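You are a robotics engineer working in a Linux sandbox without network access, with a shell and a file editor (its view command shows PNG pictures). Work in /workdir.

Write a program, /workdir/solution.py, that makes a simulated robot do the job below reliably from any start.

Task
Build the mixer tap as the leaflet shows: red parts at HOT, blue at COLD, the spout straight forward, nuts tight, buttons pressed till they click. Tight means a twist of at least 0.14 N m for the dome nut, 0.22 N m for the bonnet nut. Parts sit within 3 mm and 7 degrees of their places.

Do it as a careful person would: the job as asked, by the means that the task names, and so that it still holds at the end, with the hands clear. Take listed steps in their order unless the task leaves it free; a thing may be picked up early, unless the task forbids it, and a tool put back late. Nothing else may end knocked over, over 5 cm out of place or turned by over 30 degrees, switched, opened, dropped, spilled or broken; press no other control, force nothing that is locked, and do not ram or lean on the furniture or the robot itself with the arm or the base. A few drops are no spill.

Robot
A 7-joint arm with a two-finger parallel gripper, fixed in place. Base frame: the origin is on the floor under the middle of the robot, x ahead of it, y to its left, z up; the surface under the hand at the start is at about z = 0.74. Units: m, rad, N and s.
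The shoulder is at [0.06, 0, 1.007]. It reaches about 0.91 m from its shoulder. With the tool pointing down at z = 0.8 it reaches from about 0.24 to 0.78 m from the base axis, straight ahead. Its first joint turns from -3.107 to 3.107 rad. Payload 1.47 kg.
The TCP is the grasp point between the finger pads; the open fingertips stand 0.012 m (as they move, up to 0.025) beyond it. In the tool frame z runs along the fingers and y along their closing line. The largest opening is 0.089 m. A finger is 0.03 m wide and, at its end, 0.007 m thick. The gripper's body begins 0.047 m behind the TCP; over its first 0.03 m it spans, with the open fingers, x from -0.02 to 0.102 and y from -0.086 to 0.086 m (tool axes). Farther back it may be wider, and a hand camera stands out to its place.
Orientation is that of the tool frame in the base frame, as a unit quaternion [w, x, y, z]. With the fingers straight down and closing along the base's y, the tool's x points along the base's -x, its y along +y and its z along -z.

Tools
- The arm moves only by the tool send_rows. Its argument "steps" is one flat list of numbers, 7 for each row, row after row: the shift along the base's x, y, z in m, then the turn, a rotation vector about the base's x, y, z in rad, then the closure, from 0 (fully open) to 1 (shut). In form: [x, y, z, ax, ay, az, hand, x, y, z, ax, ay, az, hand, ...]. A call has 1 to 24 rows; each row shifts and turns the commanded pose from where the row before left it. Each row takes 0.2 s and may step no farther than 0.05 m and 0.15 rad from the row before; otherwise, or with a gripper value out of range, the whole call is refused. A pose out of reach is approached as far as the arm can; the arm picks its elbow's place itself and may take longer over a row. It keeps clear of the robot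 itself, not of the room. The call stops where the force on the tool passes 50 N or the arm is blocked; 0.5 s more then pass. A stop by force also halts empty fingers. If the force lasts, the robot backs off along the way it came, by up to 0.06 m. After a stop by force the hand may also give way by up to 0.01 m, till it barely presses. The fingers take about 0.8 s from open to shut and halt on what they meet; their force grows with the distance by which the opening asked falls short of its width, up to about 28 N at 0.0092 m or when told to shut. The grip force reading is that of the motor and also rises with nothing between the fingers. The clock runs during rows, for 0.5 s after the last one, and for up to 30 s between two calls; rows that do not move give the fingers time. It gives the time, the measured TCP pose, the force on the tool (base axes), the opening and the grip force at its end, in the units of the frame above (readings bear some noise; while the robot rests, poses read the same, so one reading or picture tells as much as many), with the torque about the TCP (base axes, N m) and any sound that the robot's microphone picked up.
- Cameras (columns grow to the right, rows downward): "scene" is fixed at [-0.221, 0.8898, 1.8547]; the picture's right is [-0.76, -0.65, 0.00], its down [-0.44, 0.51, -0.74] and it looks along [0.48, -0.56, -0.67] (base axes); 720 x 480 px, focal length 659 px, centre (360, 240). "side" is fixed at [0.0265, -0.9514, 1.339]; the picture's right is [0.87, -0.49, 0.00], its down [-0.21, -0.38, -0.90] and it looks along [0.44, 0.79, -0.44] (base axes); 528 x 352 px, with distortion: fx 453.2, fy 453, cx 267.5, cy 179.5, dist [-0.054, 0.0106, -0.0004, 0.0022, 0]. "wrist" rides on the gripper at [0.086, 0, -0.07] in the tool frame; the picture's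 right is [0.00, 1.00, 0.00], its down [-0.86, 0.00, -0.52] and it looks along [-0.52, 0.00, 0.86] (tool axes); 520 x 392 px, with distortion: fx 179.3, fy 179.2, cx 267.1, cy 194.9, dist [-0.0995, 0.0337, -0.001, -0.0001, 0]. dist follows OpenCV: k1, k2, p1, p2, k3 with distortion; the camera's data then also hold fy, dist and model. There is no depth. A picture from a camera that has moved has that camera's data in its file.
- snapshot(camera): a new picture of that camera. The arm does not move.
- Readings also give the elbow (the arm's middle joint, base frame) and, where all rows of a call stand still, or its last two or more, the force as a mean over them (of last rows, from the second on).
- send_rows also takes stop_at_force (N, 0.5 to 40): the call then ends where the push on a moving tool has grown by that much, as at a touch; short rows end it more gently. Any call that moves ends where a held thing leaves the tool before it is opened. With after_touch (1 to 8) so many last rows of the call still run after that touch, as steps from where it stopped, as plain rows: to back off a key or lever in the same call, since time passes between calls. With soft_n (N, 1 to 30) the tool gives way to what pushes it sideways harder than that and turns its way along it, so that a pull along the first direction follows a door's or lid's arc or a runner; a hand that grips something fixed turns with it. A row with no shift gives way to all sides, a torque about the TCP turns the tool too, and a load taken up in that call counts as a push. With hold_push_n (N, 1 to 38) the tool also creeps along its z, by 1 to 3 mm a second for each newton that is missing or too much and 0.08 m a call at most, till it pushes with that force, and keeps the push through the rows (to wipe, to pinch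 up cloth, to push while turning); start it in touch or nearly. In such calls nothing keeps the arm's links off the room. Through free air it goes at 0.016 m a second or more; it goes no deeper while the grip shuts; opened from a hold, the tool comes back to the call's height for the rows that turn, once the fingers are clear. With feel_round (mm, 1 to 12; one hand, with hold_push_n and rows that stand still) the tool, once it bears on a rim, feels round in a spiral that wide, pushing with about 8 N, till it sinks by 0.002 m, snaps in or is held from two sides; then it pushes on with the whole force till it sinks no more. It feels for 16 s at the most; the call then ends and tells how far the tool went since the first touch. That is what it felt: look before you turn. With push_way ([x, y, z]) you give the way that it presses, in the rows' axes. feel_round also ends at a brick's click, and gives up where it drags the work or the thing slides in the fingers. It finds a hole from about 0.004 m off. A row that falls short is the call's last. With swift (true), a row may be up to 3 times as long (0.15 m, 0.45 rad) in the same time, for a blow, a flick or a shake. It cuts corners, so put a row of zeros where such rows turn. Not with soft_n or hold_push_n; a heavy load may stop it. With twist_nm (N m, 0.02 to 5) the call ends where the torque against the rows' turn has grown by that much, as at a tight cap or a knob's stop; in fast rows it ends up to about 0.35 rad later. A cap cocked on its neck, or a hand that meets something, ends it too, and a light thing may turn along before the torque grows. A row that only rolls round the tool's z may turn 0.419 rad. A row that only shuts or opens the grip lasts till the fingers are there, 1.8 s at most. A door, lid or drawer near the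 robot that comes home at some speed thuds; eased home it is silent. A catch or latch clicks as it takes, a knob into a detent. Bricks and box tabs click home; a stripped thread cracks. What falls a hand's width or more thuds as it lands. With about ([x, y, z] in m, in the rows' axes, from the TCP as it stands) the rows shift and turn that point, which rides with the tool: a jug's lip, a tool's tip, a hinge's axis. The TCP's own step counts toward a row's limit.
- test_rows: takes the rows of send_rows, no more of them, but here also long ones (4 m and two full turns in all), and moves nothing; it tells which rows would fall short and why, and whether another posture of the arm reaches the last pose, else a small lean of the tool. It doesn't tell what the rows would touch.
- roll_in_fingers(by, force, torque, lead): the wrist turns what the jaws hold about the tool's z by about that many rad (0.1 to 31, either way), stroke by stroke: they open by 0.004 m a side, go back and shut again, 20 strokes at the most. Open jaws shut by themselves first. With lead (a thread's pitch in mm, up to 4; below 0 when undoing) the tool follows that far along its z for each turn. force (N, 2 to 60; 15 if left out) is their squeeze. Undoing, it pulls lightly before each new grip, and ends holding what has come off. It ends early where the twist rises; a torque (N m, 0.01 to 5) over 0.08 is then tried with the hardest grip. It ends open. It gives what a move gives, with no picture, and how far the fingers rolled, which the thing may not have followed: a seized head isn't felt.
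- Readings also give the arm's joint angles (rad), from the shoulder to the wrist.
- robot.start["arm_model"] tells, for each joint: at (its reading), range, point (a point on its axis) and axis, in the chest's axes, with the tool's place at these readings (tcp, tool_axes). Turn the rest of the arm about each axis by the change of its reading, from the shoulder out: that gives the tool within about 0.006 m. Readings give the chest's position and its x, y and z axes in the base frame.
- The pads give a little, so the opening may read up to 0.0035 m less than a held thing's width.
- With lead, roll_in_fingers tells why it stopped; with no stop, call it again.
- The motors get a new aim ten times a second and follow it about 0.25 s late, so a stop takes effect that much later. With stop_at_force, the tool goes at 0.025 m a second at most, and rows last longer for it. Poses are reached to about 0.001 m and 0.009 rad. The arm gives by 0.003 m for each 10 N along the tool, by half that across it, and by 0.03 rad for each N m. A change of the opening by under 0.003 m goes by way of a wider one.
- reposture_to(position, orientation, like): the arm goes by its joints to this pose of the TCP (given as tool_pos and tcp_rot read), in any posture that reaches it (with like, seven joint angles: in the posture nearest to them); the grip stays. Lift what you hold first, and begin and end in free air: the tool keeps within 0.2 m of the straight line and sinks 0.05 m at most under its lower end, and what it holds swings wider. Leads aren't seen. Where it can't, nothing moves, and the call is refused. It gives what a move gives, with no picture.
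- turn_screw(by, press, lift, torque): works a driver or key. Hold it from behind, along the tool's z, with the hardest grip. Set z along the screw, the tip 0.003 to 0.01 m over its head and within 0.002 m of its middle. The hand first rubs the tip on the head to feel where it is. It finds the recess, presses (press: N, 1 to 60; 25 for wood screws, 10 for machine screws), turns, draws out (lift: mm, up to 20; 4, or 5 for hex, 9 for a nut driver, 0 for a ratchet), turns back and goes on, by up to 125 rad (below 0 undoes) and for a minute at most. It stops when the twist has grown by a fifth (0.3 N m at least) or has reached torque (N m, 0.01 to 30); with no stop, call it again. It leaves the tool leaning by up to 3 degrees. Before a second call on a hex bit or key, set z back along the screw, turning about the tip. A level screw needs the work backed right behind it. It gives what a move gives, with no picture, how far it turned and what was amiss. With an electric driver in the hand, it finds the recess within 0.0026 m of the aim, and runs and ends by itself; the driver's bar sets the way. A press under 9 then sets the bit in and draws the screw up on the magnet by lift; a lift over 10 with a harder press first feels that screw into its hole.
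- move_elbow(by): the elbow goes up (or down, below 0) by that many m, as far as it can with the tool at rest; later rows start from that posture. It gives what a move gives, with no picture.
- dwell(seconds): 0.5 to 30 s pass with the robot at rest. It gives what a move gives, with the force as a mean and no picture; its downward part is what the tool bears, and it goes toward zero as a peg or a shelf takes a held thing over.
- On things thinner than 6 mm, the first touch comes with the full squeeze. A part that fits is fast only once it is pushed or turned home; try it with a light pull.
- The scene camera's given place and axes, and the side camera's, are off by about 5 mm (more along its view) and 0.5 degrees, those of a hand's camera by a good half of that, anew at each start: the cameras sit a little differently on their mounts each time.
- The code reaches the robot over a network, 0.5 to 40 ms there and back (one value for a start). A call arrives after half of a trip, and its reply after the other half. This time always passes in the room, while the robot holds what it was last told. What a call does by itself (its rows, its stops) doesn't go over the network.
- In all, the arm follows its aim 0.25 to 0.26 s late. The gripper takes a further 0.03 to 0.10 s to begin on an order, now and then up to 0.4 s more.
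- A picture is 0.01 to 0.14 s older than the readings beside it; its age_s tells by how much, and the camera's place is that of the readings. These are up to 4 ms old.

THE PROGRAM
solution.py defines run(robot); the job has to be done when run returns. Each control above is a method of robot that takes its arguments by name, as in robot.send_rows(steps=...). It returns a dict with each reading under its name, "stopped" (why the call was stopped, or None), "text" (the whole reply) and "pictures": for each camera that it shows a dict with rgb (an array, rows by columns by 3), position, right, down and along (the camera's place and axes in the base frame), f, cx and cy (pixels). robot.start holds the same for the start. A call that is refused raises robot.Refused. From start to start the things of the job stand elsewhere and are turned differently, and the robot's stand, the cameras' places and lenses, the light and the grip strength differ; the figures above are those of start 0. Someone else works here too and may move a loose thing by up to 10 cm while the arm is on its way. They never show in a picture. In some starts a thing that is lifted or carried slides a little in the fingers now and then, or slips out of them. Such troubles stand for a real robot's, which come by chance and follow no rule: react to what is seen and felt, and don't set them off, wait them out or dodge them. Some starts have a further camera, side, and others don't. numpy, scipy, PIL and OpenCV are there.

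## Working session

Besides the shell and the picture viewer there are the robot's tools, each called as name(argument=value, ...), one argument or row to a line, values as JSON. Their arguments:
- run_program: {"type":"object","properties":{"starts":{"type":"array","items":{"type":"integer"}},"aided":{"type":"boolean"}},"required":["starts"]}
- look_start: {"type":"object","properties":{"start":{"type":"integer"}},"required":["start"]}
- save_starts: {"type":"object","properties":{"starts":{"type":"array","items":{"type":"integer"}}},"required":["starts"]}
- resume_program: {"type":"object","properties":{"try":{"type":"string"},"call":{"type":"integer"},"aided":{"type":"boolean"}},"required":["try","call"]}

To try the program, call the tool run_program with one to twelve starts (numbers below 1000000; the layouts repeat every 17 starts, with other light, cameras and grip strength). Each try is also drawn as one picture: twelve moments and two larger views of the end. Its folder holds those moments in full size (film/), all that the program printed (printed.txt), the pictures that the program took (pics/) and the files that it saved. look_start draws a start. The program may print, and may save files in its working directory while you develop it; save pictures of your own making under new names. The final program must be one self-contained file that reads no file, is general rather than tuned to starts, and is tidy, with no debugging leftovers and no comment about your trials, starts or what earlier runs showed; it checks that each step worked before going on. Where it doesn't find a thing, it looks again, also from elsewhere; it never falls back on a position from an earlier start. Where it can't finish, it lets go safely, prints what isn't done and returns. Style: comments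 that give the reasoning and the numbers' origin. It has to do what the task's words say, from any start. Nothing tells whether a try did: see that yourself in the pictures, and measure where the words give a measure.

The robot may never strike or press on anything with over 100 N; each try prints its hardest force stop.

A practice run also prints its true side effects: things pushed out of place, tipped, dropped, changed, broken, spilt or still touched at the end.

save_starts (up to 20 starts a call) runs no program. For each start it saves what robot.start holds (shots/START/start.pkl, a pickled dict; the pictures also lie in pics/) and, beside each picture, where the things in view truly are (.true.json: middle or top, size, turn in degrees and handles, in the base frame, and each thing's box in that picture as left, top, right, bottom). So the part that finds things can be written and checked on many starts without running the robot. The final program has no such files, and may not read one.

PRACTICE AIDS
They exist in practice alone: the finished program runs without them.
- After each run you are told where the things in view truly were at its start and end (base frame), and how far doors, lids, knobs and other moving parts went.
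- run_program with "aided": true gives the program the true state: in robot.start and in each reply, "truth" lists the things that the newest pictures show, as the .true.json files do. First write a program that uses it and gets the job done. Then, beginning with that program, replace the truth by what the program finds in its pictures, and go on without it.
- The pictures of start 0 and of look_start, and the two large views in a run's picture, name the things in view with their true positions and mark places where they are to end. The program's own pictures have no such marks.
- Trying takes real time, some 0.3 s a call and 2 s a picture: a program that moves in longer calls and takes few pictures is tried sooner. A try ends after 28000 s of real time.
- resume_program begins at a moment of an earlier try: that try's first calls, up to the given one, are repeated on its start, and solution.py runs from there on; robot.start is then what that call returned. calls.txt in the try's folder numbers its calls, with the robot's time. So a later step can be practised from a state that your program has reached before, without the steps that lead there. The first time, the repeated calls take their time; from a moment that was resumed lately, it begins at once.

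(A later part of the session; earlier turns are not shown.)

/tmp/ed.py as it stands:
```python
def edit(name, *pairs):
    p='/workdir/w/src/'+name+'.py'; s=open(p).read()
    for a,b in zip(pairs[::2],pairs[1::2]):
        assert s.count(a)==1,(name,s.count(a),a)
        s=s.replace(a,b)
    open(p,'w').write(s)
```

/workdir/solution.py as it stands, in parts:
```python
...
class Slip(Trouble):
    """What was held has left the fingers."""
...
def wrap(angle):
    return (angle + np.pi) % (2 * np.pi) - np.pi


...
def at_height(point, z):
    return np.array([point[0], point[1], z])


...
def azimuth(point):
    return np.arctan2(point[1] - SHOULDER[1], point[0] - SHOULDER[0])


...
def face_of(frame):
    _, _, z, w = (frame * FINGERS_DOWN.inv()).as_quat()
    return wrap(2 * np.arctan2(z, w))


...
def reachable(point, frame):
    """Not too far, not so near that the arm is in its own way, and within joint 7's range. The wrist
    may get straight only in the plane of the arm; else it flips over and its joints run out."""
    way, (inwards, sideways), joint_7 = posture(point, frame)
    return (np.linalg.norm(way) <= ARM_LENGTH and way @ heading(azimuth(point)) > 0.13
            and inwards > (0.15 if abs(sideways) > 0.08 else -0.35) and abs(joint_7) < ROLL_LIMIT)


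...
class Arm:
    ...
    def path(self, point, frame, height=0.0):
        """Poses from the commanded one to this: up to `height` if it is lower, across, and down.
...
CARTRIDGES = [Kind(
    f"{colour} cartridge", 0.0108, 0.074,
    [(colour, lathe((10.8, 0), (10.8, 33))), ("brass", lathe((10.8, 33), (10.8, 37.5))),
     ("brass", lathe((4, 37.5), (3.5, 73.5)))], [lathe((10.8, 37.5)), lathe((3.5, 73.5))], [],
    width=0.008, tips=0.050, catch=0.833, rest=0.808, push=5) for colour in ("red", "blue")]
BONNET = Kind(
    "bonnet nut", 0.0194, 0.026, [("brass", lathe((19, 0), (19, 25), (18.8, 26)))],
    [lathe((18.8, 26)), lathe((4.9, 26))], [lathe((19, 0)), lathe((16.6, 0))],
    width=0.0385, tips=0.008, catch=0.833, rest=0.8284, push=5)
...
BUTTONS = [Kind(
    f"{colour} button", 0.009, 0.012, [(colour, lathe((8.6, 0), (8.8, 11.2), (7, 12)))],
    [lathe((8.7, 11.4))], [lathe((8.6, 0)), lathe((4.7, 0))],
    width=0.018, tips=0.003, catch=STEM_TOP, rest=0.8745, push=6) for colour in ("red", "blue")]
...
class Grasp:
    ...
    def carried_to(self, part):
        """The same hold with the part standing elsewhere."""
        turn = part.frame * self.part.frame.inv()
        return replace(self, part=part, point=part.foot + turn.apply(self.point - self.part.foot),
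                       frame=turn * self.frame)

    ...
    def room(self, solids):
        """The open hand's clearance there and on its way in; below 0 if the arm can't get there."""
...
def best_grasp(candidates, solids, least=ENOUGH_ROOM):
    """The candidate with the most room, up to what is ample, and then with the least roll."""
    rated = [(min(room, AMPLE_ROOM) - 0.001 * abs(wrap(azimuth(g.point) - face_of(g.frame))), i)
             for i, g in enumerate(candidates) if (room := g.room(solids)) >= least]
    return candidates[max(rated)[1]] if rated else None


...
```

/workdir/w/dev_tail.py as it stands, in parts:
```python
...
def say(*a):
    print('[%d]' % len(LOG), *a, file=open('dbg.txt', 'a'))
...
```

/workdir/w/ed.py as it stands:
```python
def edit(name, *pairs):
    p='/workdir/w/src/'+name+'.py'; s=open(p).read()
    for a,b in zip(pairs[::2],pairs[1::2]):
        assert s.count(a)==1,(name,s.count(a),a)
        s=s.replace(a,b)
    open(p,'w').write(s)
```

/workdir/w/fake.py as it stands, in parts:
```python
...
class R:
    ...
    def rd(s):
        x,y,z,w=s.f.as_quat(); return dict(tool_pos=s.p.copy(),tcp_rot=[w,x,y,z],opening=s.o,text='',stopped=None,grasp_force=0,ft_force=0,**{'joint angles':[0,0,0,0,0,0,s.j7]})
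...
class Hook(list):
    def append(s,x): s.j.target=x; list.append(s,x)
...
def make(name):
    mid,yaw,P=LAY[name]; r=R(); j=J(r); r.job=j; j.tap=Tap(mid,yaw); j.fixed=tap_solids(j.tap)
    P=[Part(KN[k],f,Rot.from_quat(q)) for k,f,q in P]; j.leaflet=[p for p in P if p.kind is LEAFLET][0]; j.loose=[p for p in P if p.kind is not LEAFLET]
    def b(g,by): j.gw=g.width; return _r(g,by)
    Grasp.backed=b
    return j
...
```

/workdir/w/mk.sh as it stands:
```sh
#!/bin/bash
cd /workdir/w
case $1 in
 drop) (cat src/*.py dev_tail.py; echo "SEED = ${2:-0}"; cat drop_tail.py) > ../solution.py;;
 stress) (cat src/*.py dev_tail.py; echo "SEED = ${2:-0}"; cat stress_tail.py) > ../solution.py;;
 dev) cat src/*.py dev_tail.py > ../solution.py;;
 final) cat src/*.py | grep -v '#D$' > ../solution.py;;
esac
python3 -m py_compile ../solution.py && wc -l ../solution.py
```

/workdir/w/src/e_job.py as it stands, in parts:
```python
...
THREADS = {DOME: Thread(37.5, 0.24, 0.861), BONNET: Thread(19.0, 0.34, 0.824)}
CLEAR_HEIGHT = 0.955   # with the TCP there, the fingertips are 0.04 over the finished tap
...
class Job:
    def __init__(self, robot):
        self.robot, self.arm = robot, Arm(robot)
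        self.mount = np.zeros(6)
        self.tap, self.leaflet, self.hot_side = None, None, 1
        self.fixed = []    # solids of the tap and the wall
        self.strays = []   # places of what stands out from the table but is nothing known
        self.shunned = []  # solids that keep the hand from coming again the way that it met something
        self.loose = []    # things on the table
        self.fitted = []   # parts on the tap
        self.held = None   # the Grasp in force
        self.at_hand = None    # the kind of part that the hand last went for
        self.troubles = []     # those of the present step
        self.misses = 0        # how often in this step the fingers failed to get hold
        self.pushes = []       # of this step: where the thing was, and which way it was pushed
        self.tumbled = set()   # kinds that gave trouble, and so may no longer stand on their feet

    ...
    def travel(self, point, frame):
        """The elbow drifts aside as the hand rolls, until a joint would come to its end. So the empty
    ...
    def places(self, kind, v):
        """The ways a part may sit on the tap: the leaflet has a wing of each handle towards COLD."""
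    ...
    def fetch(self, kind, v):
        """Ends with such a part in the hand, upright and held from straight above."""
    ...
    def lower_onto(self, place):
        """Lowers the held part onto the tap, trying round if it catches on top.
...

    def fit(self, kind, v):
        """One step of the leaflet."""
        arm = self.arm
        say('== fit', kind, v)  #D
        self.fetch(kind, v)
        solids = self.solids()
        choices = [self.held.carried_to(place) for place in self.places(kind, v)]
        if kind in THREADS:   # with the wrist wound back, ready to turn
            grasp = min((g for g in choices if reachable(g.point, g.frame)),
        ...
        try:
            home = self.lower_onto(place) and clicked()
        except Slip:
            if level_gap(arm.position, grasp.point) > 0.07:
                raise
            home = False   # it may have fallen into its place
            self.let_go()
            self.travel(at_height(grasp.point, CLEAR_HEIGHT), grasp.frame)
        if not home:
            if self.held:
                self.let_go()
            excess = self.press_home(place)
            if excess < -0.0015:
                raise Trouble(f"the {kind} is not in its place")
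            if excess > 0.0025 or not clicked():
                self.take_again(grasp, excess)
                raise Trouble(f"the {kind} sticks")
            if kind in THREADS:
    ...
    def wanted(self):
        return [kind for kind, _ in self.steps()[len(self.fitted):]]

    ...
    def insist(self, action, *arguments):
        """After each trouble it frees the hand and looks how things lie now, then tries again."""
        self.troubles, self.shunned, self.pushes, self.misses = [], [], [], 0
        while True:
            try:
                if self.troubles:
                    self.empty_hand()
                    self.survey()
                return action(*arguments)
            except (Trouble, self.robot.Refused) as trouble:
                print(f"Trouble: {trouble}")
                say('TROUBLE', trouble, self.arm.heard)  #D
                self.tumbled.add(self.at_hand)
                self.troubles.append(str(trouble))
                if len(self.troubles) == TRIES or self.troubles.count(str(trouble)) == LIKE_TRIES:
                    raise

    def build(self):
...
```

```bash
cd /workdir/w; cp ../solution.py final_v6.py; python3 - <<'E'
from ed import edit
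s=open('src/e_job.py').read()
a=s.index('    def fit(self, kind, v):'); b=s.index('        if not home:\n')
edit('e_job', s[a:b], '''    def hold_at_place(self, kind, v):
        """How the hand will stand with its part on the tap."""
        solids = self.solids()
        choices = [self.held.carried_to(place) for place in self.places(kind, v)]
        if kind in THREADS:   # with the wrist wound back, ready to turn
            return min((g for g in choices if reachable(g.point, g.frame)),
                       key=lambda g: wrap(azimuth(g.point) - face_of(g.frame)))
        return best_grasp(choices, solids) or max(choices, key=lambda g: g.room(solids))

    def fit(self, kind, v):
        """One step of the leaflet."""
        arm, grasp, self.planned = self.arm, self.planned, None
        say('== fit', kind, v)  #D

        def clicked():
            return kind not in BUTTONS or arm.heard.rfind("snap") > arm.heard.rfind("pop")

        if grasp and sum(part.kind is kind for part in self.loose) < self.wanted().count(kind):
            home = False   # it left the fingers and is nowhere on the table, so it may be in its place
            self.travel(at_height(grasp.point, CLEAR_HEIGHT), grasp.frame)
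        else:
            self.fetch(kind, v)
            grasp = self.planned = self.hold_at_place(kind, v)
            arm.heard = ""
            home = self.lower_onto(grasp.part) and clicked()
        place = grasp.part
''',
'''        self.at_hand = None  ''','''        self.planned = None    # the Grasp with which this step's part was last brought to the tap
        self.at_hand = None  ''',
'''self.pushes, self.misses = [], [], [], 0''','''self.pushes, self.misses, self.planned = [], [], [], 0, None''')
E
bash mk.sh final; cat > /tmp/t.py <<'E'
import sys; sys.path.insert(0,'/workdir/w')
from fake import *
j=make('016_start22'); j.find_tap=lambda: (); lo=j.lower_onto; n=[]; 
def low(p):
    r=lo(p)
    if p.kind in CARTRIDGES or p.kind is BONNET: j.robot.o=0; j.w=0; j.arm.reading=j.robot.rd(); raise Slip('slip')
    return r
j.lower_onto=low; ph=j.press_home
j.press_home=lambda p: (n.append((str(p.kind),round(float(ph(p)),4))),0.0)[1]
j.build(); print(len(j.fitted),n)
E
timeout 20 python3 /tmp/t.py 2>&1 | tail -4; grep -cE "say\(|#D" ../solution.py; ps -eo pcpu,etime,args --sort=-pcpu | head -3 | cut -c1-100
```

```text
1919 ../solution.py
13 [('red cartridge', -0.005), ('blue cartridge', -0.005), ('bonnet nut', -0.005), ('bonnet nut', -0.005)]
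0
%CPU     ELAPSED COMMAND
 0.3    23:02:37 /process_api --firecracker-init --addr 0.0.0.0:2024 --max-ws-buffer-size 32768 --bl
```

run_program(
  starts=[306,307],
)

```text
start 306: the program ran to its end; ended at 596 s after 392 calls; force stops 0; side effects: none; picture: runs/034_start306/film.png
truly, at the start (base frame, m): bearing ring middle [0.373, -0.023, 0.745], turned -122.0 degrees; swing spout middle [0.4, -0.312, 0.763], turned -59.0 degrees; valve cartridge middle [0.331, 0.245, 0.777], turned 58.0 degrees; bell cover middle [0.251, 0.197, 0.755], turned -134.0 degrees; three-wing handle middle [0.537, -0.215, 0.75], turned 34.0 degrees; valve cartridge middle [0.475, 0.228, 0.751], turned 22.0 degrees; bell cover middle [0.665, -0.454, 0.755], turned 13.0 degrees; three-wing handle middle [0.614, -0.031, 0.75], turned -46.0 degrees; dome nut middle [0.297, -0.111, 0.75], turned -69.0 degrees; bonnet nut middle [0.324, 0.074, 0.753], turned -176.0 degrees; index button middle [0.626, 0.301, 0.746], turned 144.0 degrees; bonnet nut middle [0.31, -0.201, 0.753], turned -142.0 degrees; index button middle [0.675, 0.421, 0.746], turned 32.0 degrees; tap leaflet middle [0.766, 0.044, 0.873], turned -89.0 degrees
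truly, at the end (base frame, m): bearing ring middle [0.5, 0.031, 0.821], turned 8.0 degrees; swing spout middle [0.429, 0.03, 0.848], turned -90.0 degrees; valve cartridge middle [0.5, 0.106, 0.845], turned 27.0 degrees; bell cover middle [0.5, 0.106, 0.839], turned -145.0 degrees; three-wing handle middle [0.505, -0.043, 0.864], turned 30.0 degrees; valve cartridge middle [0.5, -0.046, 0.845], turned -34.0 degrees; bell cover middle [0.5, -0.045, 0.839], turned 11.0 degrees; three-wing handle middle [0.495, 0.109, 0.864], turned 150.0 degrees; dome nut middle [0.5, 0.03, 0.871], turned 112.0 degrees; bonnet nut middle [0.5, 0.106, 0.837], turned -57.0 degrees; index button middle [0.5, 0.106, 0.881], turned 123.0 degrees; bonnet nut middle [0.5, -0.046, 0.837], turned -46.0 degrees; index button middle [0.5, -0.046, 0.881], turned 31.0 degrees; tap leaflet middle [0.766, 0.044, 0.873], turned -89.0 degrees; cartridge block middle [0.545, 0.34, 0.751], turned -90.0 degrees
Trouble: the blue cartridge has slid in the fingers
The tap is built.

start 307: the program ran to its end; ended at 558 s after 366 calls; force stops 0; side effects: none; picture: runs/034_start307/film.png
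truly, at the start (base frame, m): bearing ring middle [0.614, 0.327, 0.745], turned 22.0 degrees; swing spout middle [0.858, 0.248, 0.763], turned -72.0 degrees; valve cartridge middle [0.31, 0.523, 0.777], turned 36.0 degrees; bell cover middle [0.172, 0.349, 0.755], turned 83.0 degrees; three-wing handle middle [0.375, 0.312, 0.75], turned 129.0 degrees; valve cartridge middle [0.296, 0.345, 0.777], turned 120.0 degrees; bell cover middle [0.557, 0.145, 0.755], turned 6.0 degrees; three-wing handle middle [0.564, 0.447, 0.75], turned -176.0 degrees; dome nut middle [0.493, 0.189, 0.75], turned 113.0 degrees; bonnet nut middle [0.256, 0.383, 0.753], turned -52.0 degrees; index button middle [0.149, 0.447, 0.746], turned 158.0 degrees; bonnet nut middle [0.435, 0.209, 0.753], turned 136.0 degrees; index button middle [0.338, 0.709, 0.746], turned -106.0 degrees; cartridge block middle [0.286, 0.626, 0.751], turned -45.0 degrees
truly, at the end (base frame, m): bearing ring middle [0.474, 0.375, 0.821], turned -46.0 degrees; swing spout middle [0.423, 0.325, 0.848], turned -46.0 degrees; valve cartridge middle [0.42, 0.429, 0.845], turned 31.0 degrees; bell cover middle [0.42, 0.43, 0.839], turned 98.0 degrees; three-wing handle middle [0.53, 0.317, 0.864], turned -44.0 degrees; valve cartridge middle [0.527, 0.321, 0.845], turned 95.0 degrees; bell cover middle [0.529, 0.321, 0.839], turned -10.0 degrees; three-wing handle middle [0.415, 0.427, 0.864], turned -165.0 degrees; dome nut middle [0.474, 0.375, 0.871], turned -66.0 degrees; bonnet nut middle [0.42, 0.429, 0.837], turned 78.0 degrees; index button middle [0.42, 0.429, 0.881], turned -158.0 degrees; bonnet nut middle [0.528, 0.321, 0.837], turned -67.0 degrees; index button middle [0.527, 0.321, 0.881], turned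 49.0 degrees; cartridge block middle [0.286, 0.626, 0.751], turned -45.0 degrees; tap leaflet middle [0.66, 0.585, 0.873], turned -44.0 degrees
The tap is built.
```

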